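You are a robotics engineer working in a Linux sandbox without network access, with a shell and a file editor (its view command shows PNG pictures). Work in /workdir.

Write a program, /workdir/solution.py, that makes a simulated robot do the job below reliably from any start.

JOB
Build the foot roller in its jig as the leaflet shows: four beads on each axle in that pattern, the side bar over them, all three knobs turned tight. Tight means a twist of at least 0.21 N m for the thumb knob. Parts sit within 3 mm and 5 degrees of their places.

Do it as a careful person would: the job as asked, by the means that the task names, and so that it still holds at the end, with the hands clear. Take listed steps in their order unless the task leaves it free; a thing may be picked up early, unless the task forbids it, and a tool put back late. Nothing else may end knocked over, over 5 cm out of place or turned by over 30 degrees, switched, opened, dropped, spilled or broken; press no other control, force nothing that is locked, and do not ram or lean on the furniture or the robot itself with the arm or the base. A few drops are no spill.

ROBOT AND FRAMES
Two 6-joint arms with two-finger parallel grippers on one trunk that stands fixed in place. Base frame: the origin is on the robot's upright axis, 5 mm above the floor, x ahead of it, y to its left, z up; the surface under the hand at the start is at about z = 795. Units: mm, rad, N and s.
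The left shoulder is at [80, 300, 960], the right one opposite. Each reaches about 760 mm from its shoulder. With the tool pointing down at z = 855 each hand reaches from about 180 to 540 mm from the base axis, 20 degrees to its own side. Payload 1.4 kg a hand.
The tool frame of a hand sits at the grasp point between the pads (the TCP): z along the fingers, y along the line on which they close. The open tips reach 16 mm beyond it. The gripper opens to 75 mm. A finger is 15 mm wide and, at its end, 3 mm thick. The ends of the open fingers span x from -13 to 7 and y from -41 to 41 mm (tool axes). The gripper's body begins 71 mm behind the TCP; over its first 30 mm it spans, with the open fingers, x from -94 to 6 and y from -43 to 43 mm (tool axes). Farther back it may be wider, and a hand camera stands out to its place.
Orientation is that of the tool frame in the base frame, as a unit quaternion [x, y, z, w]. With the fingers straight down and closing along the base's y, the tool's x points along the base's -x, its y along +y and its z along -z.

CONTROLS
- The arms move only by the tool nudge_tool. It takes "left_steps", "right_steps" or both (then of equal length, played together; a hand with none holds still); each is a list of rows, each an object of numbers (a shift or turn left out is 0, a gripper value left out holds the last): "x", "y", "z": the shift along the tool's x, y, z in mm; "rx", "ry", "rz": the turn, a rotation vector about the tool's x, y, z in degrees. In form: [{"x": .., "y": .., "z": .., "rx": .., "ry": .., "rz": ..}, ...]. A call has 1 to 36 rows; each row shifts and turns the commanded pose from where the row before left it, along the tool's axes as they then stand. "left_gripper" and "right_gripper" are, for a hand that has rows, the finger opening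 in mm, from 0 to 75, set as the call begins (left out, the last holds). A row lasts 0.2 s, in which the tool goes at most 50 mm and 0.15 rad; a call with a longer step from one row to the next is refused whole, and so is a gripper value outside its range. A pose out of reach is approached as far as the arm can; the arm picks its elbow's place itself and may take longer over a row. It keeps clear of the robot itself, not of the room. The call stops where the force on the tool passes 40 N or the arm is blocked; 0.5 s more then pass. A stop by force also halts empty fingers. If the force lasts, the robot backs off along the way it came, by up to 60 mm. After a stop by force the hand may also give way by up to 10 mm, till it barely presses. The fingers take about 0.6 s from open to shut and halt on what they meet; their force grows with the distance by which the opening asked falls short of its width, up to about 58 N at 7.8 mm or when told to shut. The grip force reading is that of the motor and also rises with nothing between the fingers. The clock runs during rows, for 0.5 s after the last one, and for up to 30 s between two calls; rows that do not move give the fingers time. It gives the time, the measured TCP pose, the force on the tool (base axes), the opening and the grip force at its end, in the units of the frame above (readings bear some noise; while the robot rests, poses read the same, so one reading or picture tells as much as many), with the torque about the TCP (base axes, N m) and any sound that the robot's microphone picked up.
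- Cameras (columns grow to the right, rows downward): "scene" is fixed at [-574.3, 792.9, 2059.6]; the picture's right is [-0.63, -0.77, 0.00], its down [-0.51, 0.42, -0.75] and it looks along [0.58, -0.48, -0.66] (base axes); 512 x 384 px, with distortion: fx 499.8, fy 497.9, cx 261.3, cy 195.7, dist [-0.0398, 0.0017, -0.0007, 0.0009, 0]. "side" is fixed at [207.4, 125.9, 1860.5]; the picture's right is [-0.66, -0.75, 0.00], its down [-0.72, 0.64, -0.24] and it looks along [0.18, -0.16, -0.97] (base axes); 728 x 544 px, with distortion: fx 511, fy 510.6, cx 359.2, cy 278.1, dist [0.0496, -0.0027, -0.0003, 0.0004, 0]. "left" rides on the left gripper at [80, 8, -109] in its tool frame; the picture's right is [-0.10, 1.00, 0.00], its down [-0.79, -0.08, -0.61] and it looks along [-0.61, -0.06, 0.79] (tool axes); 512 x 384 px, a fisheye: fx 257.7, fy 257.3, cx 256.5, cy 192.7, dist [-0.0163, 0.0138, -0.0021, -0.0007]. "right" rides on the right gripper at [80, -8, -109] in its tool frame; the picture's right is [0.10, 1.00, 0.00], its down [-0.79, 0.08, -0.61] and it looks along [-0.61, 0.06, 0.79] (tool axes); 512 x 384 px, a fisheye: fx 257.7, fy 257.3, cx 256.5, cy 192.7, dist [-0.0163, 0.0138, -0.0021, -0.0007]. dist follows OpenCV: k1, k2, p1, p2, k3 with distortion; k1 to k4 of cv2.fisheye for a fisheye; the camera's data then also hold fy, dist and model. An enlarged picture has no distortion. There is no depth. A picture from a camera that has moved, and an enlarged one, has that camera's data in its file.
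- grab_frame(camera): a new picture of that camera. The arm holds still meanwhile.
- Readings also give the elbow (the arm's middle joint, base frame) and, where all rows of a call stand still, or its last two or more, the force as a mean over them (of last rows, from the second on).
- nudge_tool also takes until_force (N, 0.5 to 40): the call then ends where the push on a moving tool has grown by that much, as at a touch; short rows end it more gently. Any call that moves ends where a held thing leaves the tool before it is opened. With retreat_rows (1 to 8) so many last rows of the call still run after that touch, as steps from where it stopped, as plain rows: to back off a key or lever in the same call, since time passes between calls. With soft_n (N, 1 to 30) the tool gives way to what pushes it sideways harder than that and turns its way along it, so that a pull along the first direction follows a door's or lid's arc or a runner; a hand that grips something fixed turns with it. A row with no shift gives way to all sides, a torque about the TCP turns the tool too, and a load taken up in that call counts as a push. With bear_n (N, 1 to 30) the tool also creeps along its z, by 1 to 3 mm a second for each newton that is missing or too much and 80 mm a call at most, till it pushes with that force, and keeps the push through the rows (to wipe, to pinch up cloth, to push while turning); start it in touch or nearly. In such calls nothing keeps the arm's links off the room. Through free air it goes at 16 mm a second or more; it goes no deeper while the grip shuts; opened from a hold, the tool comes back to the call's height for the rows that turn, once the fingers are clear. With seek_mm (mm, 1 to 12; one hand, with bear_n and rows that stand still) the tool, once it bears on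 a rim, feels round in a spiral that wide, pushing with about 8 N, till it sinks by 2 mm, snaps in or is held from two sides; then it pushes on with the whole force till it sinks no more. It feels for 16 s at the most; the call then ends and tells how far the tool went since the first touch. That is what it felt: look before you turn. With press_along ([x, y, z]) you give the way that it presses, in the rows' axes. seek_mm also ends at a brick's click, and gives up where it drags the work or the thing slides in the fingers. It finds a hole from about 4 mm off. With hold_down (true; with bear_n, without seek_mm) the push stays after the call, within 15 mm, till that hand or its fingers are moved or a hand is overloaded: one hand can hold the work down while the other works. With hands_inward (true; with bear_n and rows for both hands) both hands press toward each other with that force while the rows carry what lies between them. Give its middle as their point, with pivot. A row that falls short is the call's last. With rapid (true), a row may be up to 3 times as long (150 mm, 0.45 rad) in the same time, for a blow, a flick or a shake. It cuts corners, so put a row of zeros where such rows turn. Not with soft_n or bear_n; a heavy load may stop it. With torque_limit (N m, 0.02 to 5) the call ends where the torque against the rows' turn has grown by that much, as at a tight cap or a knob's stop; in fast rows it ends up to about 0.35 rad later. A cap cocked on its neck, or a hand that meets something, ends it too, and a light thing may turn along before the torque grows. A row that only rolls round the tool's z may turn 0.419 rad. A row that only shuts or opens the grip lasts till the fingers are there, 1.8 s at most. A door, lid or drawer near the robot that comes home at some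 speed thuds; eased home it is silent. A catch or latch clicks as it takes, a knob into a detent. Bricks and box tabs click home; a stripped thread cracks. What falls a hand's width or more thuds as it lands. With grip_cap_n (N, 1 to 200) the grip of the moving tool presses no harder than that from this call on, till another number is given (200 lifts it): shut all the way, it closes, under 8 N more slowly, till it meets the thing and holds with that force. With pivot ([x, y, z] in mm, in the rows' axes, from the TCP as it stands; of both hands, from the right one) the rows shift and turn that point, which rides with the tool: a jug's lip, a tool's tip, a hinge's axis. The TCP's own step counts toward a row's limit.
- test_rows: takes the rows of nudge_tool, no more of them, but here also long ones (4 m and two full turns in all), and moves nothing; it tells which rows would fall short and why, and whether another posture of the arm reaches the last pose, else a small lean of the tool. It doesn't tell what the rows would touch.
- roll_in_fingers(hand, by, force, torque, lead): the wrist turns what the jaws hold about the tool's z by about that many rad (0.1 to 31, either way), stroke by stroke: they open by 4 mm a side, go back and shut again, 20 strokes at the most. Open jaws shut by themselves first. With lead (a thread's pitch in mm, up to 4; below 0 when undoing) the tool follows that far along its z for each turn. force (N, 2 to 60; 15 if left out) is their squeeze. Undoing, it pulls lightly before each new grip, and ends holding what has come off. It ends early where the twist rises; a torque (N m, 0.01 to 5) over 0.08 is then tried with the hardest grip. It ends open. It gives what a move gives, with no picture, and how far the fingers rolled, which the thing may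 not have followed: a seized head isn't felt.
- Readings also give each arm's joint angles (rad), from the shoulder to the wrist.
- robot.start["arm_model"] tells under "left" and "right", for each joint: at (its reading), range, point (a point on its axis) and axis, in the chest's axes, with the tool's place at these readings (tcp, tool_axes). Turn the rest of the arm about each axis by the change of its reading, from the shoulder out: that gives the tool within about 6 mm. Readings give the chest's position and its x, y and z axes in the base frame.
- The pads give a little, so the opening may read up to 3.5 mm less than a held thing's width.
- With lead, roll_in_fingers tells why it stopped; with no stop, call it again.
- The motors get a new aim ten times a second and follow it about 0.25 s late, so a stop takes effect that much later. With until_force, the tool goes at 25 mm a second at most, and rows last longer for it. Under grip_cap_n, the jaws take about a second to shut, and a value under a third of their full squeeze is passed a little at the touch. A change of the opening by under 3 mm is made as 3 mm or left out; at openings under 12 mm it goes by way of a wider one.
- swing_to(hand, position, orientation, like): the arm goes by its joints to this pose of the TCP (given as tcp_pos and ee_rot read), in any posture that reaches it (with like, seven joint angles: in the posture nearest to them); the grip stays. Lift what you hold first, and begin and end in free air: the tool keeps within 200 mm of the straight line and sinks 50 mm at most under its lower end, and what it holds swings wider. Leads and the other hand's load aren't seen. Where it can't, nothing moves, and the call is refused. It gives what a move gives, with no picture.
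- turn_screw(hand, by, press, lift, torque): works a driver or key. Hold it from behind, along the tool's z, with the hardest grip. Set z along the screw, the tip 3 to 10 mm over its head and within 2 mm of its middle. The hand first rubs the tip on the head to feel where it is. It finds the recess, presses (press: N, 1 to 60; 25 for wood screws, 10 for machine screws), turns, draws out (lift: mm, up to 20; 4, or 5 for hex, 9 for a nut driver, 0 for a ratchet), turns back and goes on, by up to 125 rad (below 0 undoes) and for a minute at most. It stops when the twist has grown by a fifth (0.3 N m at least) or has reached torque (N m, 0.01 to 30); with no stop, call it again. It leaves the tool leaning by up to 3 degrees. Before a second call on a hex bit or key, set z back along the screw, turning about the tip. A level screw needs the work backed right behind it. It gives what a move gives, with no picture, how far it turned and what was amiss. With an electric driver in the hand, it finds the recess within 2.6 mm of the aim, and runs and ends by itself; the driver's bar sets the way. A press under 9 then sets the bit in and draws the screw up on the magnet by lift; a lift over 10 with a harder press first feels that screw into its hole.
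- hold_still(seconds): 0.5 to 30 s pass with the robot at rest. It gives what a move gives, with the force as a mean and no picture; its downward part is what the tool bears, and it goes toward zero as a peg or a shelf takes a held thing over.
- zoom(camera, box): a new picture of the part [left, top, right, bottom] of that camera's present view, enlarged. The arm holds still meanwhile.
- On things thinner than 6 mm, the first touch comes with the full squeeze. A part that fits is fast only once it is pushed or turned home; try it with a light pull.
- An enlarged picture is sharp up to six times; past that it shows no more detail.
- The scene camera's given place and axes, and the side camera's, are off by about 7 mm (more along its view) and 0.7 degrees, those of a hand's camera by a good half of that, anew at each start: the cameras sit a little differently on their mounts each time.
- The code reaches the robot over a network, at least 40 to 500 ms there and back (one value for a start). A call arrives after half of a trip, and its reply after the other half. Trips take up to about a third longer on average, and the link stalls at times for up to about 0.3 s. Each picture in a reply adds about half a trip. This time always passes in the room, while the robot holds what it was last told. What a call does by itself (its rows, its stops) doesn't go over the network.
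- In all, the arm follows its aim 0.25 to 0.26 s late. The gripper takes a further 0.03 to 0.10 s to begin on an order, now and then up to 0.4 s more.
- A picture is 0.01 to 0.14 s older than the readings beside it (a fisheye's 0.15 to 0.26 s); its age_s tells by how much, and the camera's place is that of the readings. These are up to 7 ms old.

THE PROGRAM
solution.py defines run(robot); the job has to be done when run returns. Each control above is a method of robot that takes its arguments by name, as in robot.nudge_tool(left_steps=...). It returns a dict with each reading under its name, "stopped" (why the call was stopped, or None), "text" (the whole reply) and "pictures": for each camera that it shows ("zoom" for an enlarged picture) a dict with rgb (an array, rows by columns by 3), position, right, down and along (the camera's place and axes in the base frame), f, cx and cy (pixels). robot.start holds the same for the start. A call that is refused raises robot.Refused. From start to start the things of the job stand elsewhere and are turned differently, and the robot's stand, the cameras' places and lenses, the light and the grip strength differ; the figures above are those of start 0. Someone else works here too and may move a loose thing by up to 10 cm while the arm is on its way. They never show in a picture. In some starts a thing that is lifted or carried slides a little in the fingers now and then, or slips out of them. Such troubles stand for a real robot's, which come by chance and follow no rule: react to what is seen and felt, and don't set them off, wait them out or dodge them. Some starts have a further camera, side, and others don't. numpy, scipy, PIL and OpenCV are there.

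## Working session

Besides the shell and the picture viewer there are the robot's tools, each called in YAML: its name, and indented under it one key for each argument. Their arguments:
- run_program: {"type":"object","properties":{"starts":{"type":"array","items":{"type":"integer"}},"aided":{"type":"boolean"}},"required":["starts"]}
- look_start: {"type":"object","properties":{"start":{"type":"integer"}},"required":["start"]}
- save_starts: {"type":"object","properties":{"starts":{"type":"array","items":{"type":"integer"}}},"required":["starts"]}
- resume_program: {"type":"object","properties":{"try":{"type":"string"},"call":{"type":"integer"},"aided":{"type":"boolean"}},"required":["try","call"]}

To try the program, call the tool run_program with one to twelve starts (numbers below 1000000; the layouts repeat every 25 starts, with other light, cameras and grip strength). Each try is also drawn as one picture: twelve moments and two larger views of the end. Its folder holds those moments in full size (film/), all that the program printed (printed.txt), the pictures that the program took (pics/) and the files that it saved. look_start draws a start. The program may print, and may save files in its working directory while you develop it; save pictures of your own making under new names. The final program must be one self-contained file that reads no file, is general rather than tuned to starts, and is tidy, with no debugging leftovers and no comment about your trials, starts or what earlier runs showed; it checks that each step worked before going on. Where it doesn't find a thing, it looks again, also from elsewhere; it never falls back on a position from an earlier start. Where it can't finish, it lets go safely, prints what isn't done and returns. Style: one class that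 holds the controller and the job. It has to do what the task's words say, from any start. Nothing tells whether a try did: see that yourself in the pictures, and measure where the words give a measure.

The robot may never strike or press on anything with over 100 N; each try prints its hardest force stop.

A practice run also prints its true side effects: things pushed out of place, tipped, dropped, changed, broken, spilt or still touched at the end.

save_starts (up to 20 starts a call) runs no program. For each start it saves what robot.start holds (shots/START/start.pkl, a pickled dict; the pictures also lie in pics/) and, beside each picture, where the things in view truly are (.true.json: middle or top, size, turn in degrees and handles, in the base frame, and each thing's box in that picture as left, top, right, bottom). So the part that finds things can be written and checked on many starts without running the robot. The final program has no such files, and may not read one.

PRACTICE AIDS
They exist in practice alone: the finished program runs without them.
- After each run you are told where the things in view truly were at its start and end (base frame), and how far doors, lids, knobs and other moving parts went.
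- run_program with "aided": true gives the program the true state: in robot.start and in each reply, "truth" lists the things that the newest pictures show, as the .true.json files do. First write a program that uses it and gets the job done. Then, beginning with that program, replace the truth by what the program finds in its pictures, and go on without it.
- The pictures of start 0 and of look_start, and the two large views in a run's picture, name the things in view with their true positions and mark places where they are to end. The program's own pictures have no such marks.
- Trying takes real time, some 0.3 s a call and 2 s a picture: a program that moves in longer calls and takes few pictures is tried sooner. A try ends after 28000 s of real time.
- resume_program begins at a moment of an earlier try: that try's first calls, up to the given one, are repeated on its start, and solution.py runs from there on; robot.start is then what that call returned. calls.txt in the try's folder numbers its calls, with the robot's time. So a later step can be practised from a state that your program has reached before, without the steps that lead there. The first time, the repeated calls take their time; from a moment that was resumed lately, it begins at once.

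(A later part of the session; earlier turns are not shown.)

```bash
cd /workdir; cat src/e_plan.py; cat dev/x_dev.py dev/x_k.py dev/lib.py dev/sv.py
```

```text
# ---------------------------------------------------------------- planning

LEANS = [-30, -15, 0, 15, 30, 35, 40, 45, 50, 55, 60, 65, 70, 75, 90, 105, 120, 135]
HOVER = 55
# How far each joint usually lands from where a small step should take it.
JOINT_SCATTER = np.array([1.6, 4, 6, 4, 3, 3]) / 1000


def floor_at(room, points):
    return np.where(chart_at(room.mat, points) > -6, MAT, 0)


def clearance(room, arm, q, gap):
    """How far the hand, its load and the forearm stay from everything in the room."""
    pose, joints, _ = chain(arm, true_joints(arm, q, np.zeros(6)))
    seat = shoulder_seat(arm)
    tool = seat @ pose
    local = apply(inv(tool), room.points[norm(room.points - apply(tool, -70 * EZ)) < 220])
    least = np.minimum(finger_distance(local, gap), body_distance(local) - 3).min(initial=60)
    if room.load:
        least = min(least, thing_distance(room.load, local).min(initial=60))
    body = apply(tool, hand_outline(gap)[8:])
    links = apply(seat, np.vstack([np.linspace(joints[2], joints[3], 9), joints[4]]))
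    tall = room.points[room.points[:, 2] > links[:, 2].min() - 70][::4]
    return min(least, np.min(body[:, 2] - floor_at(room, body)) - 2, norm(tall[:, None] - links).min(initial=200) - 42)


def posture_cost(arm, q):
    """Grows as joints near their limits, as the arm straightens and as it reaches across."""
    spare = np.r_[q - arm.limits[:, 0], arm.limits[:, 1] - q, (q[2] - arm.bend - 0.2) / 2]
    return 20 * np.sum(np.maximum(0.25 - spare, 0)) + 0.7 * (abs(q[4]) + abs(q[5])) + 4 * max(abs(q[0]) - 0.8, 0)


def grip_at(shape, lean):
    """Where the tool is, in a part's own axes, when it holds the part."""
    turn = tool_turn(0, lean * DEG)
    return rigid(turn, shape.waist * EZ - 5 * turn[:, 2])


def best_of(options):
    return max(options, key=lambda option: option.merit, default=None)


def grasp_of(room, arm, thing, grip):
    """The best pose in which an arm can take a thing with that grip, or set it down; None if there is none."""
    shape, options = thing.shape, []
    for tool in thing.pose @ np.array(shape.turns) @ grip:
        if tool[2, 2] > -0.2 or abs(tool[2, 1]) > 0.55:
            continue
        gap, up = shape.width + 14, unit(EZ - tool[2, 1] * tool[:3, 1])
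        tips = apply(tool, hand_outline(gap)[:8])
        rise = max(np.max(floor_at(room, tips) + 3.5 - tips[:, 2]) / up[2], 0)
        tool, spare = shifted(tool, rise * up), 12
        for height in (0, 20, HOVER):
            q = motor_joints(arm, shifted(tool, height * up)) if rise < shape.leeway else None
            spare = -9 if q is None else min(spare, clearance(room, arm, q, gap))
            if spare < room.margin:
                break
        else:
            options.append(Record(arm=arm, thing=thing, grip=grip, tool=tool, up=up, gap=gap,
                                  merit=spare - 0.7 * rise - posture_cost(arm, q)))
    return best_of(options)


def heading_of(tool):
    return unit(np.cross(tool[:3, 1], EZ))


def goals_of(part, grip):
    """The poses in which a part may come down its axle, and what speaks against each.

    The bar may come with its far end raised, which takes less reach; it levels out on the studs.
    """
    for goal, pitch in product(part.pose @ np.array(part.shape.turns[:len(SPINS)]),
                               range(0, 14, 2) if part.shape is BAR else [0]):
        hinge = rigid(shift=goal[:3, 3] + AXLES[0] * heading_of(goal @ grip) - part.shape.foot * EZ)
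        yield hinge @ rigid(rot(-pitch * DEG * (goal @ grip)[:3, 1])) @ inv(hinge) @ goal, 1.5 * pitch


def descents(room, arm, part, grip):
    """For each goal of a held part, the way down its axle and how low it gets; None where there is no way."""
    shape, ways = part.shape, []
    top = room.frame.pose[2, 3] + STUD_TOP + shape.foot - part.pose[2, 3]
    needed = np.clip(top - 44, 0, 57)
    lookout = unit((part.pose[:3, 3] - arm.base * [1, -1, 1]) * [1, 1, 0])
    for goal, drawback in goals_of(part, grip):
        lowest, strain = np.inf, 0
        for height in np.linspace(top + 9, 0, int(top / 9) + 2):
            q = motor_joints(arm, shifted(goal, height * EZ) @ grip)
            spare = -1 if q is None else clearance(room, arm, q, shape.width + 10)
            if spare < 3:
                break
            lowest, strain = height, max(strain, posture_cost(arm, q) + (height >= needed) * max(8 - spare, 0))
        drawback += 6 * (heading_of(goal @ grip) @ lookout) ** 2 + 15 * max(grip[2, 2] + 0.72, 0) + (lowest / 24) ** 2
        ways.append(Record(arm=arm, grip=grip, goal=goal, top=top, lowest=lowest, sweep=0, strain=strain,
                           merit=-strain - drawback) if lowest <= needed else None)
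    return ways


def sweeps(ways, steps):
    """Those of a knob's ways from which the hand can turn on clockwise by so many steps."""
    for first in range(len(ways)):
        stretch = (ways + ways)[first:first + steps + 1]
        if all(stretch):
            way, strain = stretch[0], max(each.strain for each in stretch)
            yield Record(**vars(way) | dict(sweep=steps * SPIN, strain=strain, merit=way.merit + way.strain - strain))


def descent(room, arm, part, grip):
    ways = descents(room, arm, part, grip)
    return best_of(sweeps(ways, 7) if part.shape is KNOB else filter(None, ways))


def holds(room, arms, part):
    """For each arm and grip that can bring a part to its seat, the best way down."""
    return list(filter(None, (descent(room, arm, part, grip_at(part.shape, lean))
                              for arm in arms for lean in LEANS if 0 <= lean <= 65)))


def stroke(room, arms, part):
    """The way to turn a knob that gets far at a time without strain."""
    strokes = [way for arm in arms for lean in (30, 40, 50, 55)
               for ways in [descents(room, arm, part, grip_at(KNOB, lean))]
               for steps in range(4, 15) for way in sweeps(ways, steps)]
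    return max(strokes, key=lambda way: way.sweep / SPIN - 1.5 * way.strain)


def resting_places(room, arms, shape):
    """Ways in which a part could rest on free stretches of the mat that the hands reach easily."""
    spots = GROUND[::20, ::20][room.mat[::20, ::20] > 28]
    reach = np.min([abs(norm((spots - arm.base)[:, :2]) - 380) for arm in arms], axis=0)
    free = np.minimum(norm(spots[:, None, :2] - room.points[::5, :2]).min(axis=1), 80) - 0.15 * reach
    spots = spots[np.argsort(-free)[:60 if shape is BAR else 6]]
    rests = [shifted(spin, (MAT + shape.foot) * EZ) for spin in SPINS[:18 if shape is BAR else 1:3]]
    if shape is KNOB:
        rests += [spin @ rigid(rot(EY * np.pi / 2), (MAT + shape.width / 2) * EZ) for spin in SPINS[::3]]
    places = [Record(shape=shape, pose=shifted(rest, spot)) for spot in spots for rest in rests]
    return [place for place in places if thing_distance(place, room.points).min() > 12
            and chart_at(room.mat, apply(place.pose, 0.6 * shape.skin)).min() > 8]


def lifted(arm, q, height):
    """A posture raised from the shoulder until the hand is that high."""
    q = q.copy()
    while apply(true_pose(arm, q, arm.slack), hand_outline(40))[:, 2].min() < height and q[1] > arm.limits[1, 0] + 0.1:
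        q[1] -= 0.02
    return q


def between(arm, start, goal, reach):
    """Postures from start to goal, so close that the tool goes about that far from one to the next."""
    poses = [chain(arm, q)[0] for q in np.linspace(start, goal, 5)]
    steps = 4 * np.array([difference(a, b) for a, b in zip(poses, poses[1:])])
    count = max(333 * norm(steps[:, :3]).max(), norm(steps[:, 3:]).max()) / reach
    return list(np.linspace(start, goal, int(count) + 2)[1:])


def route(room, arm, goal, gap):
    """The lowest way to a posture that keeps well clear of everything, or else the clearest."""
    ends = [(true_pose(arm, q, arm.slack), clearance(room, arm, q, gap)) for q in (arm.joints, goal)]
    routes = []
    for height in (70, 130, 190, 215, 260):
        stops = [arm.joints, lifted(arm, arm.joints, height), lifted(arm, goal, height), goal]
        lack = 0
        for q in (q for a, b in zip(stops, stops[1:]) for q in between(arm, a, b, 20)):
            tool = true_pose(arm, q, arm.slack)
            wanted = min([25] + [spare - 3 + 0.4 * norm((tool - end)[:2, 3]) for end, spare in ends])
            lack = max(lack, wanted - clearance(room, arm, q, gap), min(60, *(end[2, 3] for end, _ in ends)) - tool[2, 3])
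        routes.append((lack, stops[1:]))
        if lack < 1:
            break
    return min(routes, key=lambda each: each[0])[1]


def trim_step(effects, miss):
    """The joint step that best removes a small miss; as joints stick and slip, few of them take part."""
    options = []
    for used in product((0, 1), repeat=6):
        part = effects * used
        step = np.linalg.solve(part.T @ part + 100 * np.eye(6), part.T @ miss)
        options.append((10 * np.sum((miss - part @ step) ** 4) + np.sum((part * JOINT_SCATTER) ** 2), step))
    return min(options[1:], key=lambda each: each[0])[1]


def vantage(room, arm, point, blockers, rival):
    """A posture from which an arm's camera sees a point past the blockers, across a rival line of sight."""
    options = []
    seat = camera_seat(arm)
    for heading, lean, aside, away in product(range(-120, 121, 20), (0, 15, 30, 45, 60), (-0.5, 0, 0.5),
                                              (220, 280, 340, 400)):
        turn = tool_turn(heading * DEG, lean * DEG)
        sight = turn @ seat[:3, :3] @ unit(np.array([aside, -0.33, 1]))
        q = motor_joints(arm, rigid(turn, point - away * sight - turn @ seat[:3, 3]), margin=0.1)
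        if q is not None:
            level = unit(sight * [1, 1, 0])
            poor = 10 * (level @ rival) ** 2 + 6 * (level @ room.frame.pose[:3, 0]) ** 8 + abs(lean - 40) / 20
            options.append((away / 60 + poor + posture_cost(arm, q) / 2, q, sight))
    for _, q, sight in sorted(options, key=lambda each: each[0]):
        ray = point - sight * np.c_[70:200:10]
        apart = norm(blockers[:, None] - apply(true_pose(arm, q, arm.slack), HAND_SKIN)).min()
        if apart > 70 and norm(blockers[:, None] - ray).min() > 18 and clearance(room, arm, q, 0) > 40:
            return q
    return None


import pickle, time, os, traceback, hashlib
np.set_printoptions(precision=2, suppress=True, linewidth=220)
SHAPES={x.name:x for x in (GROOVED,KNOBBLY,SMOOTH,KNOB,BAR,FRAME)}
def TP(p,az,t): return rigid(tool_turn(az*DEG,t*DEG),p)
def slim(v): return Record(**{k:x for k,x in vars(v).items() if k not in ('tones',)})
def dd(a,b): x=difference(a,b); return '[%.1f %.1f %.1f | %.1f %.1f %.1f]'%(*(x[:3]/DEG),*x[3:])
class Pk(pickle.Pickler):
    def persistent_id(s,o): return o.name if isinstance(o,Record) and hasattr(o,'skin') else None
class Up(pickle.Unpickler):
    def persistent_load(s,n): return SHAPES[n]
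def dump(o,p):
    with open(p,'wb') as f: Pk(f).dump(o)
def key_of(r): return hashlib.md5(repr([np.round(r[k],3).tolist() for k in ('left_tcp_pos','right_tcp_pos','left_joint angles')]).encode()).hexdigest()[:10]
def nm(t): return '%s(%.0f,%.0f,%.0f t%.0f)'%(t.shape.name.replace('thumb knob','T').replace('side bar','B')[0],*t.pose[:3,3],np.arccos(np.clip(t.pose[2,2],-1,1))/DEG)
_fit=fit; D=[]
def fit(thing,views,*a,**k):
    f=_fit(thing,views,*a,**k)
    if views and views[0].fisheye is None and f.score>=getattr(views[0],'best',Record(score=-1)).score:
        views[0].best=f; views[0].first=getattr(views[0],'first',thing.pose)
        for i,v in enumerate(views):
            m=rigid(shift=thing.pose[:3,3]); C=stepped(m,f.state[6*i+6:6*i+12])@inv(m) if k.get('anchors') and hasattr(f,'state') else np.eye(4)
            v.fits=[Record(shape=t.shape,pose=C@t.pose,score=f.score) for t in (f,*k.get('anchors',()))]; v.others=list(k.get('others',())); v.start=views[0].first
    return f
def tagged(name):
    g=getattr(FootRollerJob,name)
    def w(s,*a,**k):
        old=s.tag; s.tag=(old+'.' if old else '')+name; n=len(s.shots)
        try: return g(s,*a,**k)
        finally:
            for v in s.shots[n:]:
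                if hasattr(v,'best'):
                    f=v.best; s.say('  fit@%d'%v.call,v.tag.split('.')[-1],'%.2f'%f.score,dd(f.pose,v.first),*([apply(inv(s.frame.pose),f.pose[:3,3]).round(1),f.state[6:].reshape(-1,6)[:,3:].ravel().round(1)] if len(getattr(f,'state',[]))>6 else [])); del v.best
            s.tag=old
    setattr(FootRollerJob,name,w)
for _n in ('tour','take','see_load','height_of','tighten','enter'): tagged(_n)
_print=print
def print(*a,**k):
    _print(*a,**k)
    if 'file' not in k and D: D[0].say('PRINT',*a)
class Dev(FootRollerJob):
    SKIP=('robot','reply','f','shots','data','moves','views','kept','t0','resumed')
    def __init__(s, robot):
        s.f=open('log.txt','w'); s.shots=[]; s.data=[]; s.moves=[]; s.calls=0; s.tag=''; s.t0=time.time(); s.resumed=robot.start['clock']>0
        if s.resumed:
            s.robot,s.reply=robot,robot.start; vars(s).update(Up(open(open('/workdir/dev/resume.txt').read().strip(),'rb')).load())
            FootRollerJob.note(s,robot.start)
        else: super().__init__(robot)
        s.L,s.R=s.arms; D.append(s)
    def state(s): return {k:v for k,v in vars(s).items() if k not in s.SKIP}
    def checkpoint(s,name=''):
        st=s.state(); st['lenses']={k:{**v,'rgb':np.broadcast_to(np.zeros((1,1,0),np.uint8),(384,512,0))} for k,v in s.lenses.items()}
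        dump(st,'ck_%d.pkl'%s.calls); s.say('CK',name)
    def survey(s):
        if s.resumed: return
        p='/workdir/dev/cache/%s.pkl'%key_of(s.robot.start)
        if CACHE and os.path.exists(p):
            st=Up(open(p,'rb')).load()
            for a,b in zip(s.arms,st['arms']):
                a.faults,a.level,a.stations=b.faults,b.level,b.stations
                s.play(a,[solve_joints(a,shifted(a.command,[-30,20*a.side,80]))]+[a.stations[-1]]*4,gap=0)
            for k in ('things','frame','mat','clutter'): setattr(s,k,st[k])
        else:
            super().survey()
            try: dump(s.state(),p)
            except OSError: pass
        s.say('frame',s.frame.pose[:3,3],round(bearing(s.frame.pose[:3,0])/DEG),round(s.frame.score,2),getattr(s,'miss',0))
    def find_parts(s,views):
        super().find_parts(views); s.flush(); s.say('parts',' '.join(nm(t)+'/%.2f'%t.score for t in s.things))
    def add(s,part):
        s.flush(); s.checkpoint('STEP %d %s t=%.0f'%(len(s.built),part.shape.name,time.time()-s.t0)); super().add(part)
    def take(s,g):
        s.say('take',g.arm.name,nm(g.thing),'lean %.0f head %.0f merit %.1f'%(np.arccos(-g.grip[2,2])/DEG,bearing(g.tool[:3,2]-g.tool[:3,0])/DEG,g.merit)); super().take(g); s.say(' gap',g.arm.gap,'load',dd(inv(g.arm.load.pose),g.grip) if g.thing.shape is BAR else (g.arm.load.pose[:3,2:].T.ravel()))
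    def set_down(s,g): s.say('set_down',nm(g.thing)); super().set_down(g)
    def post_lookout(s,w):
        super().post_lookout(w); o=s.partner(w.arm); T=w.goal@w.grip
        s.say(' way lean %.0f head %.0f low %.0f sweep %.0f merit %.1f'%(np.arccos(-T[2,2])/DEG,bearing(T[:3,2]-T[:3,0])/DEG,w.lowest,w.sweep/DEG,w.merit),'eye',(tool_pose(o)@camera_seat(o))[:3,3].round())
    def settle(s,a,goal,tol,pivot=(0,0,0),tries=10):
        c=s.calls; ok=super().settle(a,goal,tol,pivot,tries); H=rigid(shift=pivot)
        if not ok or 'tighten' not in s.tag: s.say('  settle',ok,s.calls-c,dd(tool_pose(a)@H,goal@H))
        return ok
    def sink(s,a,*k,**kw):
        x=super().sink(a,*k,**kw); s.say('  sink %.1f'%x,s.reply[a.name+'_contact_force']); return x
    def twist(s,a,w,ang,**k):
        x=super().twist(a,w,ang,**k); s.say('  twist %.0f %.2f g %.1f'%(ang/DEG,x,a.gap)); return x
    def say(s,*a): print('[%d %.0f]'%(s.calls,s.reply['clock']),*a,file=s.f,flush=True)
    def note(s,o):
        s.calls+=1; before=[a.joints for a in s.arms]; super().note(o)
        s.moves.append((s.calls,s.tag,[(a.aim,a.joints,b,o[a.name+'_contact_force'],o[a.name+'_ft_torque'],a.gap) for a,b in zip(s.arms,before)]))
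        if o['stopped']: s.say('STOP',o['stopped'])
        e=s.extra()
        if e: s.say('TEXT',e)
    def extra(s): return ' | '.join(x for x in s.reply['text'].split('\n') if not x.startswith(('left_','right_','chest','clock','right joints','left joints')))
    def show(s,a,tag=''):
        h=a.name; s.say(tag,'at',tool_pose(a)[:3,3].round(1),'lag',np.round((a.aim-aim_for(a,a.joints,0))*1000).astype(int),'F',s.reply[h+'_contact_force'],'T',s.reply[h+'_ft_torque'],'g',a.gap,s.reply[h+'_grasp_force'])
    def look(s,*a,**k):
        v=super().look(*a,**k); s.calls+=1; v.tag=s.tag; v.call=s.calls; v.fits=[]; s.shots.append(v); return v
    def flush(s):
        s.kept=[]
        for v in s.shots:
            w=slim(v); w.rgb=cv2.imencode('.jpg',v.rgb,[cv2.IMWRITE_JPEG_QUALITY,97,cv2.IMWRITE_JPEG_SAMPLING_FACTOR,cv2.IMWRITE_JPEG_SAMPLING_FACTOR_444])[1] if v.fisheye is None else cv2.imencode('.png',v.rgb)[1]; w.open=cv2.imencode('.png',v.open)[1]; s.kept.append(w)
        s.shots=[]
        with open('views.pkl','ab') as f: Pk(f).dump(s.kept)
        s.kept=[]
    def save(s):
        s.flush(); dump((s.arms,s.data,s.moves),'data.pkl')
CACHE=False
def run(robot):
    d=Dev(robot)
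    try: main(d)
    except Exception: d.say(traceback.format_exc()); print(traceback.format_exc()[-300:])
    finally: d.save()
def skip(s,part):
    h=s.height_of(part); part.pose=shifted(part.pose,(h if h<8 else 5.6)*EZ)
Dev.tighten=skip
def main(d):
    d.build(); d.say('END t=%.0f'%(time.time()-d.t0))
import sys, pickle, glob, os
sys.path.insert(0,'/workdir/dev')
from mont import mont
def load_src(g, parts=None):
    for f in sorted(glob.glob('/workdir/src/*.py')):
        if parts is None or os.path.basename(f)[0] in parts:
            exec(compile(open(f).read(),f,'exec'),g)
load_src(globals())
np.set_printoptions(precision=2, suppress=True, linewidth=220)
def ld(p): return pickle.load(open(p,'rb'))
def bgr(v): return np.ascontiguousarray(v.rgb[:,:,::-1])
ALL=(0,1,3,5,8,12,15,18,19,20,22,23)
SH={'grooved roller bead':GROOVED,'knobbly roller bead':KNOBBLY,'smooth roller bead':SMOOTH,'thumb knob':KNOB,'roller side bar':BAR}
def dset(s):
    arms,sp,th,V=ld(f'/workdir/dev/d{s}.pkl'); M={}
    for v in V:
        v.tones=tones_of(v.rgb,1.1 if v.fisheye is None else .6)
        if v.tag=='survey':
            if v.hand not in M: mask_hand(v,camera_seat(arms[v.hand]),2.5); M[v.hand]=v.open
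            v.open=M[v.hand]
        else: v.open=np.pad(np.ones(np.array(v.rgb.shape[:2])-8,np.uint8),4)
        v.hands=[(v.tools[h],v.gaps[h]) for h in v.tools] if v.tag!='survey' else []
    return arms,sp,th,V
def draw(v,things,im=None,col=(0,255,0),others=(),k=1):
    if im is None: im=cv2.resize(bgr(v),None,fx=k,fy=k,interpolation=cv2.INTER_CUBIC)
    for t in things:
        p,_=visible_edges(t,v,others,600)
        for u in project(v,apply(t.pose,p)): cv2.circle(im,tuple(int(x) for x in np.clip(((u+.5)*k-.5)*16,-1e5,1e5)),16,col,-1,cv2.LINE_AA,4)
    return im
def tilt(T): return np.arccos(np.clip(T[2,2],-1,1))/DEG

def rviews(d):
    V=ld(d+'/views.pkl')
    for v in V: v.tones=tones_of(v.rgb,1.1 if v.fisheye is None else .6)
    return V
def untone(im): return np.clip(np.exp(np.nan_to_num(im)@np.linalg.inv(np.float32([[0.3, 1.5, 0], [0.5, -1.5, 1.5], [0.2, 0, -1.5]])))-20,0,255).astype(np.uint8)[:,:,::-1].copy()
def cellxy(p): return (int((p[1]+640)/2),int((p[0]-160)/2))
SHAPES={x.name:x for x in (GROOVED,KNOBBLY,SMOOTH,KNOB,BAR,FRAME)}
class Up(pickle.Unpickler):
    def persistent_load(s,n): return SHAPES[n]
def ld(p): return Up(open(p,'rb')).load()
def vw(run):
    out={}
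    with open(f'/workdir/runs/{run}/views.pkl','rb') as f:
        while f.peek(1): out.update({v.call:v for v in Up(f).load()})
    return out
def toned(v):
    if v.rgb.ndim<3: v.rgb,v.open=cv2.imdecode(v.rgb,1),cv2.imdecode(v.open,0)
    if not hasattr(v,'tones'): v.tones=tones_of(v.rgb,1.1 if v.fisheye is None else .6)
    return v
def ck(run,call):
    c=max(int(f.split('ck_')[1][:-4]) for f in glob.glob(f'/workdir/runs/{run}/ck_*.pkl') if int(f.split('ck_')[1][:-4])<=call); return Record(**ld(f'/workdir/runs/{run}/ck_{c}.pkl'))
def dd(a,b): x=difference(a,b); return '[%.1f %.1f %.1f | %.1f %.1f %.1f]'%(*(x[:3]/DEG),*x[3:])
def drawfit(V,start,f,anchors,others=()):
    out=[]
    for i,v in enumerate(V):
        m=rigid(shift=start[:3,3]); C=stepped(m,f.state[6*i+6:6*i+12])@inv(m) if anchors else np.eye(4)
        T=[Record(shape=t.shape,pose=C@t.pose) for t in (f,*anchors)]
        out.append(np.ascontiguousarray(draw(v,T,others=T+[o for o in others if not any(o is a for a in anchors)])[::-1,::-1]))
    return out
from lib import *
# usage: sv.py rundir cols scale sel...   (sel: tag, call number or a-b)
d='/workdir/runs/'+sys.argv[1]; V=list(vw(sys.argv[1]).values()); sel=sys.argv[4:]
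def want(v):
    if not sel: return v.tag!='tour'
    for x in sel:
        if x==v.tag or x==str(v.call): return True
        if '-' in x and x[0].isdigit() and int(x.split('-')[0])<=v.call<=int(x.split('-')[1]): return True
V=[toned(v) for v in [v for v in V if want(v)][:30]]
ims=[np.ascontiguousarray(draw(v,[] if os.environ.get('RAW') else getattr(v,'fits',[]),others=getattr(v,'others',[])+getattr(v,'fits',[])[:1])[::-1,::-1]) for v in V]
cv2.imwrite('/workdir/v/a.png',mont(ims,int(sys.argv[2]),float(sys.argv[3]),['%d %s %s'%(v.call,v.tag,' '.join('%.2f'%getattr(f,'score',0) for f in getattr(v,'fits',[])[:1])) for v in V]))
```

```bash
cd /workdir; cat src/a_geom.py
```

```text
"""Builds the foot roller in its jig: twelve beads, the side bar and three thumb knobs.

Lengths are in mm and angles in rad; poses are 4 x 4 matrices. Once the arms are calibrated,
heights count from the table top.
"""
from itertools import product
from types import SimpleNamespace as Record

import cv2
import numpy as np
from scipy import ndimage, sparse
from scipy.linalg import block_diag
from scipy.spatial.transform import Rotation

DEG = np.pi / 180
EX, EY, EZ = np.eye(3)


# ---------------------------------------------------------------- poses

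def norm(v):
    return np.sqrt(np.sum(np.square(v), axis=-1))


def unit(v):
    return v / (norm(v)[..., None] + 1e-12)


def wrap(angle, period=2 * np.pi):
    return (angle + period / 2) % period - period / 2


def bearing(v):
    return np.arctan2(v[1], v[0])


def angle_between(a, b):
    return np.arccos(np.clip(unit(a) @ unit(b), -1, 1))


def rot(vector):
    return cv2.Rodrigues(np.asarray(vector, float))[0]


def rotvec(matrix):
    return Rotation.from_matrix(matrix).as_rotvec()


def skew(v):
    return np.cross(np.eye(3), np.asarray(v)[..., None, :])


def rigid(turn=None, shift=(0, 0, 0)):
    pose = np.eye(4)
    if turn is not None:
        pose[:3, :3] = turn
    pose[:3, 3] = shift
    return pose


def inv(pose):
    return rigid(pose[:3, :3].T, -pose[:3, 3] @ pose[:3, :3])


def apply(pose, points):
    return np.asarray(points, float) @ pose[:3, :3].T + pose[:3, 3]


def shifted(pose, shift):
    return rigid(pose[:3, :3], pose[:3, 3] + shift)


def stepped(pose, step):
    """The pose turned about its own origin by step[:3] and shifted by step[3:], in base axes."""
    return rigid(rot(step[:3]) @ pose[:3, :3], pose[:3, 3] + step[3:])


def difference(pose, origin):
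    """The step that leads from origin to pose."""
    return np.r_[rotvec(pose[:3, :3] @ origin[:3, :3].T), pose[:3, 3] - origin[:3, 3]]


def tool_turn(heading, lean):
    """Tool axes for fingers that lean out of the downward vertical toward a heading."""
    return rot(EZ * heading) @ rot(-EY * lean) @ np.diag([-1.0, 1.0, -1.0])


# ---------------------------------------------------------------- arms

LINK_WEIGHTS = np.array([13.7, 9.8, 4.4, 9.8])
JOINT_STIFFNESS = np.array([80, 80, 80, 10, 10, 10]) * 1000.0
# Expected size of an arm's faults. Rows: joint offsets, gear ratios, sag per N m, backlash,
# the camera's seat (turn, shift) and the shoulder's seat (turn, shift).
FAULT_SPREAD = np.array([[0.02, 0.02, 0.02, 0.05, 0.05, 0.05],
                         [0.003] * 6,
                         [1e-6, 0.002, 0.002, 0.008, 0.008, 1e-6],
                         [0.003, 0.002, 0.001, 0.001, 0.003, 0.003],
                         [0.006, 0.006, 0.006, 4, 4, 4],
                         [0.002, 0.002, 0.002, 15, 15, 15]])


def make_arm(start, name):
    """Link lengths, joint ranges and the camera's seat, out of the robot's own description."""
    model = start["arm_model"][name]
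    points, ranges = np.array(model["point"]), np.array(model["range"])
    forearm, yaw_axis = points[4] - points[3], np.array(model["axis"][5])
    wrist = points[5] + yaw_axis * (yaw_axis @ (points[4] - points[5]))
    arm = Record(
        name=name, side=np.sign(points[0][1]),
        base=np.r_[points[0][:2], points[1][2]] + np.round(start["chest position"], -1),
        lengths=(norm((points[1] - points[0])[:2]), norm(points[3] - points[1]), norm(forearm),
                 norm(wrist - points[4])),
        bend=model["at"][1] + model["at"][3] - np.arctan2(norm(forearm[:2]), forearm[2]),
        tip=np.array(model["tool_axes"]) @ (model["tcp"] - wrist),
        limits=np.array([[-2.5, 2.5], ranges[1], ranges[3], ranges[4], ranges[5] - np.pi / 2, ranges[6]]),
        faults=np.zeros((6, 6)), level=np.eye(4), slack=np.zeros(6), command=read_pose(start, name),
        gap=start[name + "_finger_gap"], load=None)
    arm.mount = inv(arm.command) @ camera_pose(start["pictures"][name])
    arm.joints = arm.aim = solve_joints(arm, arm.command)
    arm.signs = np.sign(np.sum(np.delete(model["axis"], 2, axis=0) * chain(arm, arm.joints)[2], axis=1))
    return arm


def read_pose(reply, name):
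    return rigid(Rotation.from_quat(reply[name + "_ee_rot"]).as_matrix(), reply[name + "_tcp_pos"])


def chain(arm, q):
    """The tool's pose, and a point and the direction of each joint's axis."""
    reach, upper, fore, link = arm.lengths
    yaw = rot(EZ * q[0])
    shoulder = arm.base + reach * yaw[:, 0]
    elbow = shoulder + upper * (yaw @ rot(EY * q[1]))[:, 2]
    knuckle = elbow + fore * (yaw @ rot(EY * (q[1] + q[2] - arm.bend)))[:, 2]
    pitch = yaw @ rot(EY * (q[1] + q[2] + q[3]))
    wrist = knuckle + link * pitch[:, 2]
    turn = pitch @ rot(EX * q[4]) @ rot(EZ * q[5])
    return (rigid(turn, wrist + turn @ arm.tip),
            np.array([arm.base, shoulder, elbow, knuckle, wrist, wrist]),
            np.array([EZ, yaw[:, 1], yaw[:, 1], yaw[:, 1], pitch[:, 0], turn[:, 2]]))


def joint_effects(arm, q, point):
    """How each joint turns the tool and shifts a point that rides with it."""
    _, points, axes = chain(arm, q)
    return np.c_[axes, np.cross(axes, point - points)].T


def read_joints(arm, reply):
    """The joint angles that agree best with both the joint readings and the pose reading."""
    q = arm.signs * (np.delete(reply[arm.name + "_joint angles"], 2) - [0, 0, 0, 0, np.pi / 2, 0])
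    pose, weight = chain(arm, q)[0], np.array([0.6] * 3 + [0.005] * 3)
    rows = weight[:, None] * joint_effects(arm, q, pose[:3, 3])
    miss = weight * difference(read_pose(reply, arm.name), pose)
    return q + np.linalg.solve(rows.T @ rows + np.eye(6), rows.T @ miss)


def solve_joints(arm, pose, margin=0.0):
    """The joint angles for a tool pose, or None if they are not that far inside their ranges."""
    reach, upper, fore, link = arm.lengths
    wrist = apply(pose, -arm.tip) - arm.base
    yaw = bearing(wrist)
    turn = rot(-EZ * yaw) @ pose[:3, :3]
    swing = -np.arcsin(np.clip(turn[1, 2], -1, 1))
    pitch = np.arctan2(turn[0, 2], turn[2, 2]) % (2 * np.pi)
    roll = bearing((rot(-EX * swing) @ rot(-EY * pitch) @ turn)[:, 0])
    out, up = norm(wrist[:2]) - reach - link * np.sin(pitch), wrist[2] - link * np.cos(pitch)
    fold = (out ** 2 + up ** 2 - upper ** 2 - fore ** 2) / (2 * upper * fore)
    if margin and abs(fold) > np.cos(0.2 + 2 * margin):
        return None
    elbow = np.arccos(np.clip(fold, -1, 1))
    shoulder = np.arctan2(out, up) - np.arctan2(fore * np.sin(elbow), upper + fore * np.cos(elbow))
    q = np.array([yaw, shoulder, elbow + arm.bend, pitch - shoulder - elbow - arm.bend, swing, roll])
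    return within_limits(arm, q, margin)


def within_limits(arm, q, margin):
    inside = np.all(q > arm.limits[:, 0] + margin) and np.all(q < arm.limits[:, 1] - margin)
    return q if inside or not margin else None


def fault_terms(arm, q, slack):
    """What each joint's offset, gear ratio, sag and backlash are multiplied by in this posture."""
    pose, points, axes = chain(arm, q)
    centres = np.vstack([(points[1:4] + points[2:5]) / 2, points[4] + 70 * pose[:3, 2]])
    load = np.zeros(6)
    for j in range(1, 5):
        moment = LINK_WEIGHTS[j - 1:] @ (centres[j - 1:] - points[j]) / 1000
        load[j] = moment[0] * axes[j][1] - moment[1] * axes[j][0]
    return np.array([np.ones(6), q, load, -slack])


def friction(arm, q):
    """How far each joint trails its aim: the part that stays, and the part that opposes its motion."""
    load = abs(fault_terms(arm, q, arm.slack)[2])
    return (([0, -2, -15, -2, 0, 0] + q * [0, 0, 8, 4, 1, 0]) / 1000,
            ([5, 6, 3, 7, 11, 9.6] + load * [0, 1.7, 2, 9, 5, 0]) / 1000)


def aim_for(arm, q, way, press=0.0):
    """The aim that brings the joints to q, as each moves its way (-1 to 1) and the tool presses down."""
    stays, opposes = friction(arm, q)
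    tool = chain(arm, q)[0]
    torque = -press * joint_effects(arm, q, tool[:3, 3])[5]
    if arm.load:
        torque += arm.load.shape.weight * joint_effects(arm, q, (tool @ arm.load.pose)[:3, 3])[5]
    return q + stays + opposes * way + torque / JOINT_STIFFNESS


def true_joints(arm, q, slack):
    return q + np.sum(arm.faults[:4] * fault_terms(arm, q, slack), axis=0)


def shoulder_seat(arm):
    home = rigid(shift=arm.base)
    return arm.level @ stepped(home, arm.faults[5]) @ inv(home)


def true_pose(arm, q, slack):
    """Where the tool really is when the motors read q."""
    return shoulder_seat(arm) @ chain(arm, true_joints(arm, q, slack))[0]


def tool_pose(arm):
    return true_pose(arm, arm.joints, arm.slack)


def motor_joints(arm, pose, slack=np.zeros(6), margin=0.03):
    """What the motors have to read for the tool really to be at a pose; None if out of reach."""
    goal = solve_joints(arm, inv(shoulder_seat(arm)) @ pose, margin)
    if goal is None:
        return None
    q = goal - arm.faults[0]
    return within_limits(arm, q + goal - true_joints(arm, q, slack), margin)


def camera_seat(arm):
    return stepped(arm.mount, arm.faults[4])


# ---------------------------------------------------------------- cameras

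def camera_pose(picture):
    u, _, vt = np.linalg.svd(np.column_stack([picture["right"], picture["down"], picture["along"]]))
    return rigid(u @ vt, picture["position"])


def make_view(picture, arm):
    """A hand camera's picture together with the pose that the arm's model gives it."""
    return Record(rgb=picture["rgb"], hand=arm.name, joints=arm.joints, slack=arm.slack, gap=arm.gap,
                  pose=tool_pose(arm) @ camera_seat(arm),
                  focal=np.array([picture["f"], picture.get("fy", picture["f"])]),
                  centre=np.array([picture["cx"], picture["cy"]]) - 0.5,
                  fisheye=np.r_[picture["dist"][::-1], 1] if picture.get("model") == "fisheye" else None)


def project(view, points):
    local = (np.asarray(points, float) - view.pose[:3, 3]) @ view.pose[:3, :3]
    if view.fisheye is None:
        scale = 1 / np.maximum(local[..., 2], 1e-3)
    else:
        radius = norm(local[..., :2]) + 1e-9
        angle = np.arctan2(radius, local[..., 2])
        scale = angle * np.polyval(view.fisheye, np.minimum(angle, 1.5) ** 2) / radius
    return local[..., :2] * scale[..., None] * view.focal + view.centre


def sight_lines(view, pixels):
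    """Unit vectors through pixels, in the camera's axes."""
    flat = (np.asarray(pixels, float) - view.centre) / view.focal
    if view.fisheye is None:
        return unit(np.concatenate([flat, np.ones_like(flat[..., :1])], axis=-1))
    angle = radius = norm(flat)[..., None] + 1e-9
    for _ in range(6):
        angle = radius / np.polyval(view.fisheye, angle ** 2)
    return np.concatenate([flat * np.sin(angle) / radius, np.cos(angle)], axis=-1)


# ---------------------------------------------------------------- calibration

def track_features(views):
    """Spots seen in three or more views: each sighting's view, spot and line of sight."""
    sift = cv2.SIFT_create(contrastThreshold=0.015, enable_precise_upscale=True)
    lines, marks = [], []
    for view in views:
        grey = cv2.cvtColor(view.rgb, cv2.COLOR_RGB2GRAY)
        keys, words = sift.detectAndCompute(grey, cv2.erode(view.open, np.ones((11, 11))))
        small = np.array([key.size < 14 for key in keys])
        lines.append(sight_lines(view, np.array([key.pt for key in keys])[small]))
        marks.append(np.sqrt(words[small] / words[small].sum(axis=1, keepdims=True)))
    first = np.r_[0, np.cumsum([len(line) for line in lines])]
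    links = []
    for i, j in zip(*np.triu_indices(len(views), 1)):
        alike = marks[i] @ marks[j].T
        best, likest, mutual = alike.argmax(axis=1), alike.max(axis=1), alike.max(axis=0)
        alike[np.arange(len(best)), best] = 0
        a = np.flatnonzero((1 - likest < 0.64 * (1 - alike.max(axis=1))) & (mutual[best] == likest))
        if len(a) < 18:
            continue
        here, there = lines[i][a], lines[j][best[a]]
        _, agree = cv2.findEssentialMat(here[:, :2] / here[:, 2:], there[:, :2] / there[:, 2:], np.eye(3),
                                        cv2.USAC_ACCURATE, 0.999, 0.005)
        if agree is not None and agree.sum() >= 16:
            links.append(np.c_[first[i] + a, first[j] + best[a]][agree.ravel() > 0])
    links = np.concatenate(links)
    graph = sparse.coo_matrix((np.ones(len(links)), links.T), (first[-1], first[-1]))
    spot = sparse.csgraph.connected_components(graph, directed=False)[1]
    keep = np.bincount(spot)[spot] >= 3
    return (np.repeat(np.arange(len(views)), np.diff(first))[keep],
            np.unique(spot[keep], return_inverse=True)[1], np.concatenate(lines)[keep])


def fault_effects(arm, view):
    """The camera pose that the model gives for a view, and how each fault would move it."""
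    tool = true_pose(arm, view.joints, view.slack)
    camera = tool @ camera_seat(arm)
    by_joint = joint_effects(arm, true_joints(arm, view.joints, view.slack), camera[:3, 3] - arm.faults[5, 3:])
    by_shoulder = np.eye(6)
    by_shoulder[3:, :3] = -skew(camera[:3, 3] - arm.base)
    blocks = [by_joint * term for term in fault_terms(arm, view.joints, view.slack)]
    return camera, np.hstack(blocks + [block_diag(tool[:3, :3], tool[:3, :3]), by_shoulder])


def calibrate(arms, views):
    """Bundle adjustment of the arms' faults and the views' poses; gives the well-placed spots."""
    seen_in, spot, lines = track_features(views)
    n, count = len(views), spot.max() + 1
    scatter = np.array([0.002] * 3 + [0.6] * 3)

    def gathered(shape, index, values):
        total = np.zeros(shape + values.shape[1:])
        np.add.at(total, index, values)
        return total

    for k, tolerance in enumerate(np.repeat([0.06, 0.03, 0.015, 0.008, 0.004, 0.002], 3)):
        poses = np.array([view.pose for view in views])[seen_in]
        eyes, rays = poses[:, :3, 3], np.einsum("nij,nj->ni", poses[:, :3, :3], lines)
        if k in (0, 2, 4, 7):
            across = np.eye(3) - 0.9999 * rays[:, :, None] * rays[:, None, :]
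            spots = np.linalg.solve(gathered((count,), spot, across),
                                    gathered((count,), spot, across @ (eyes + 500 * rays)[..., None]))[..., 0]
        distance, toward = norm(spots[spot] - eyes), unit(spots[spot] - eyes)
        miss = norm(toward - rays)
        weight = (2 * (distance > 80) / np.hypot(tolerance, miss))[:, None, None]
        error = weight * (toward - rays)[..., None]
        by_spot = weight * (np.eye(3) - toward[:, :, None] * toward[:, None, :]) / distance[:, None, None]
        by_view = np.concatenate([weight * skew(rays), -by_spot], axis=2).transpose(0, 2, 1)
        spread = np.linalg.inv(gathered((count,), spot, by_spot @ by_spot) + 1e-5 * np.eye(3))
        pull = gathered((count,), spot, by_spot @ error)
        mixed = gathered((count, n), (spot, seen_in), by_view @ by_spot).reshape(count, 6 * n, 3)
        reduced = mixed @ spread
        prior = np.tile(FAULT_SPREAD.ravel() ** -2, len(arms))
        matrix = block_diag(block_diag(*gathered((n,), seen_in, by_view @ by_view.transpose(0, 2, 1)))
                            - np.tensordot(reduced, mixed, ([0, 2], [0, 2])), np.diag(prior))
        slope = np.r_[gathered((n,), seen_in, by_view @ error).ravel() - (reduced @ pull).sum(axis=0)[:, 0],
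                      prior * np.ravel([arm.faults for arm in arms])]
        for i, view in enumerate(views):
            a = [arm.name for arm in arms].index(view.hand)
            modelled, effects = fault_effects(arms[a], view)
            columns = np.r_[6 * i + np.arange(6), 6 * n + 36 * a + np.arange(36)]
            rows = np.c_[np.eye(6), -effects] / scatter[:, None]
            matrix[np.ix_(columns, columns)] += rows.T @ rows
            slope[columns] += rows.T @ (difference(view.pose, modelled) / scatter)
        step = -np.linalg.solve(matrix, slope)
        spots -= (spread @ (pull + (step[:6 * n] @ mixed)[..., None]))[..., 0]
        for view, change in zip(views, step.reshape(-1, 6)):
            view.pose = stepped(view.pose, change)
        for arm, change in zip(arms, step[6 * n:].reshape(-1, 6, 6)):
            arm.faults = arm.faults + change
    sure = (np.bincount(spot, miss < 0.004) >= 3) & (np.trace(spread, axis1=1, axis2=2) < 9)
    return spots[sure], np.median(miss)


def table_frame(spots, height):
    """The transform that puts the plane of the table's spots, near that height, at z = 0."""
    spots = spots[abs(spots[:, 2] - height) < 45]
    terms = np.c_[spots[:, :2], np.ones(len(spots))]
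    trios = np.random.default_rng(0).integers(len(spots), size=(600, 3))
    planes = (np.linalg.pinv(terms[trios]) @ spots[trios, 2:])[..., 0]
    plane = max(planes[norm(planes[:, :2]) < 0.04], key=lambda p: np.sum(abs(terms @ p - spots[:, 2]) < 1.5))
    for _ in range(8):
        weight = 1 / (1 + ((terms @ plane - spots[:, 2]) / 2) ** 2)
        plane = np.linalg.lstsq(terms * weight[:, None], spots[:, 2] * weight)[0]
    return rigid(rot([-plane[1], plane[0], 0])) @ rigid(shift=-plane[2] * EZ)
```

```bash
cd /workdir/runs; for s in 1 6 8 12 23; do echo "=== $s"; grep -n "left the fingers" 023_start$s/log.txt | cut -d: -f1 | while read n; do awk -v n=$n 'NR<=n{ if($0 ~ /\] take /){k=NR; buf=""} buf=buf "\n" substr($0,1,170)} END{print buf}' 023_start$s/log.txt | (head -6; echo ...; tail -3); done; done
```

```text
=== 1

[328 715] take left g(348,213,22 t0) lean 35 head -17 merit 9.9
[333 734]   settle True 1 [0.1 -0.5 -0.0 | -1.2 -1.2 -0.6]
[336 740]   fit@336 see_load 0.57 [-0.0 0.4 -0.0 | 2.5 -2.0 -0.4]
[336 740]   fit@331 take 0.69 [-0.1 -0.4 0.0 | 2.0 -1.9 -0.8]
[336 740]  gap 40.2 load [-0.59  0.01 -0.81 -2.41  0.29  8.07]
...
=== 6

[218 409] take right k(613,-360,12 t0) lean 30 head -14 merit 7.7
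[223 429]   settle True 1 [-0.1 0.4 0.2 | 0.6 -0.2 -0.8]
[225 433] STOP stopped in row 6 (right hand): the held thing left the tool; the commanded pose is now the measured one
[225 433] TEXT stopped in row 6 (right hand): the held thing left the tool; the commanded pose is now the measured one
[226 434]   fit@221 take 0.68 [0.0 0.2 0.0 | 1.8 0.2 -1.1]
...
=== 8

[312 605] take left k(221,-242,17 t18) lean 45 head -142 merit 6.4
[317 627]   settle True 1 [0.0 0.2 -0.1 | -0.2 -0.7 0.1]
[320 631]   fit@320 see_load 0.49 [2.8 -3.9 0.8 | -2.9 -2.7 -0.8]
[320 631]   fit@315 take 0.66 [-0.0 0.9 -0.0 | 0.9 -0.7 -1.7]
[320 631]  gap 40.0 load [-0.77 -0.   -0.64 -1.   -0.09  9.9 ]
...
=== 12

[252 453] take right k(471,-377,13 t0) lean 45 head -16 merit 9.9
[256 471]   settle True 0 [0.1 -0.4 0.1 | -0.4 -0.1 0.4]
[258 476] STOP stopped in row 9 (right hand): the held thing left the tool; the commanded pose is now the measured one
[258 476] TEXT stopped in row 9 (right hand): the held thing left the tool; the commanded pose is now the measured one
[259 477]   fit@255 take 0.66 [0.1 0.3 -0.0 | 2.5 0.8 -0.6]
...

[521 948] take left k(635,149,21 t0) lean 40 head -15 merit 10.0
[525 964]   settle True 0 [-0.2 0.1 0.1 | -1.0 0.4 1.5]
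[527 968] STOP stopped in row 6 (left hand): the held thing left the tool; the commanded pose is now the measured one
[527 968] TEXT stopped in row 6 (left hand): the held thing left the tool; the commanded pose is now the measured one
[528 969]   fit@524 take 0.60 [0.0 0.2 0.0 | 1.4 -1.3 -1.0]
...
=== 23

[339 622] take left s(532,220,22 t0) lean 50 head -7 merit 6.3
[343 638]   settle True 0 [-0.1 0.1 -0.0 | -0.3 -0.6 -0.3]
[346 642]   fit@346 see_load 0.78 [0.2 -0.8 0.0 | 0.9 -0.6 1.3]
[346 642]   fit@342 take 0.59 [-0.1 -0.2 -0.2 | 1.7 0.5 -0.7]
[346 642]  gap 40.3 load [-0.76 -0.01 -0.65 -0.59  0.34  5.78]
...

[567 1019] take right T(380,-27,19 t0) lean 50 head 42 merit 6.9
[571 1031]   settle True 0 [-0.0 0.1 -0.0 | -1.4 -1.0 -0.9]
[574 1036]   fit@574 see_load 0.67 [-0.4 0.1 -0.1 | -1.6 -0.9 -0.4]
[574 1036]   fit@570 take 0.57 [-0.3 0.3 -0.0 | -0.7 -2.1 0.9]
[574 1036]  gap 29.0 load [-0.77  0.   -0.64  4.83  0.2   8.51]
...
```

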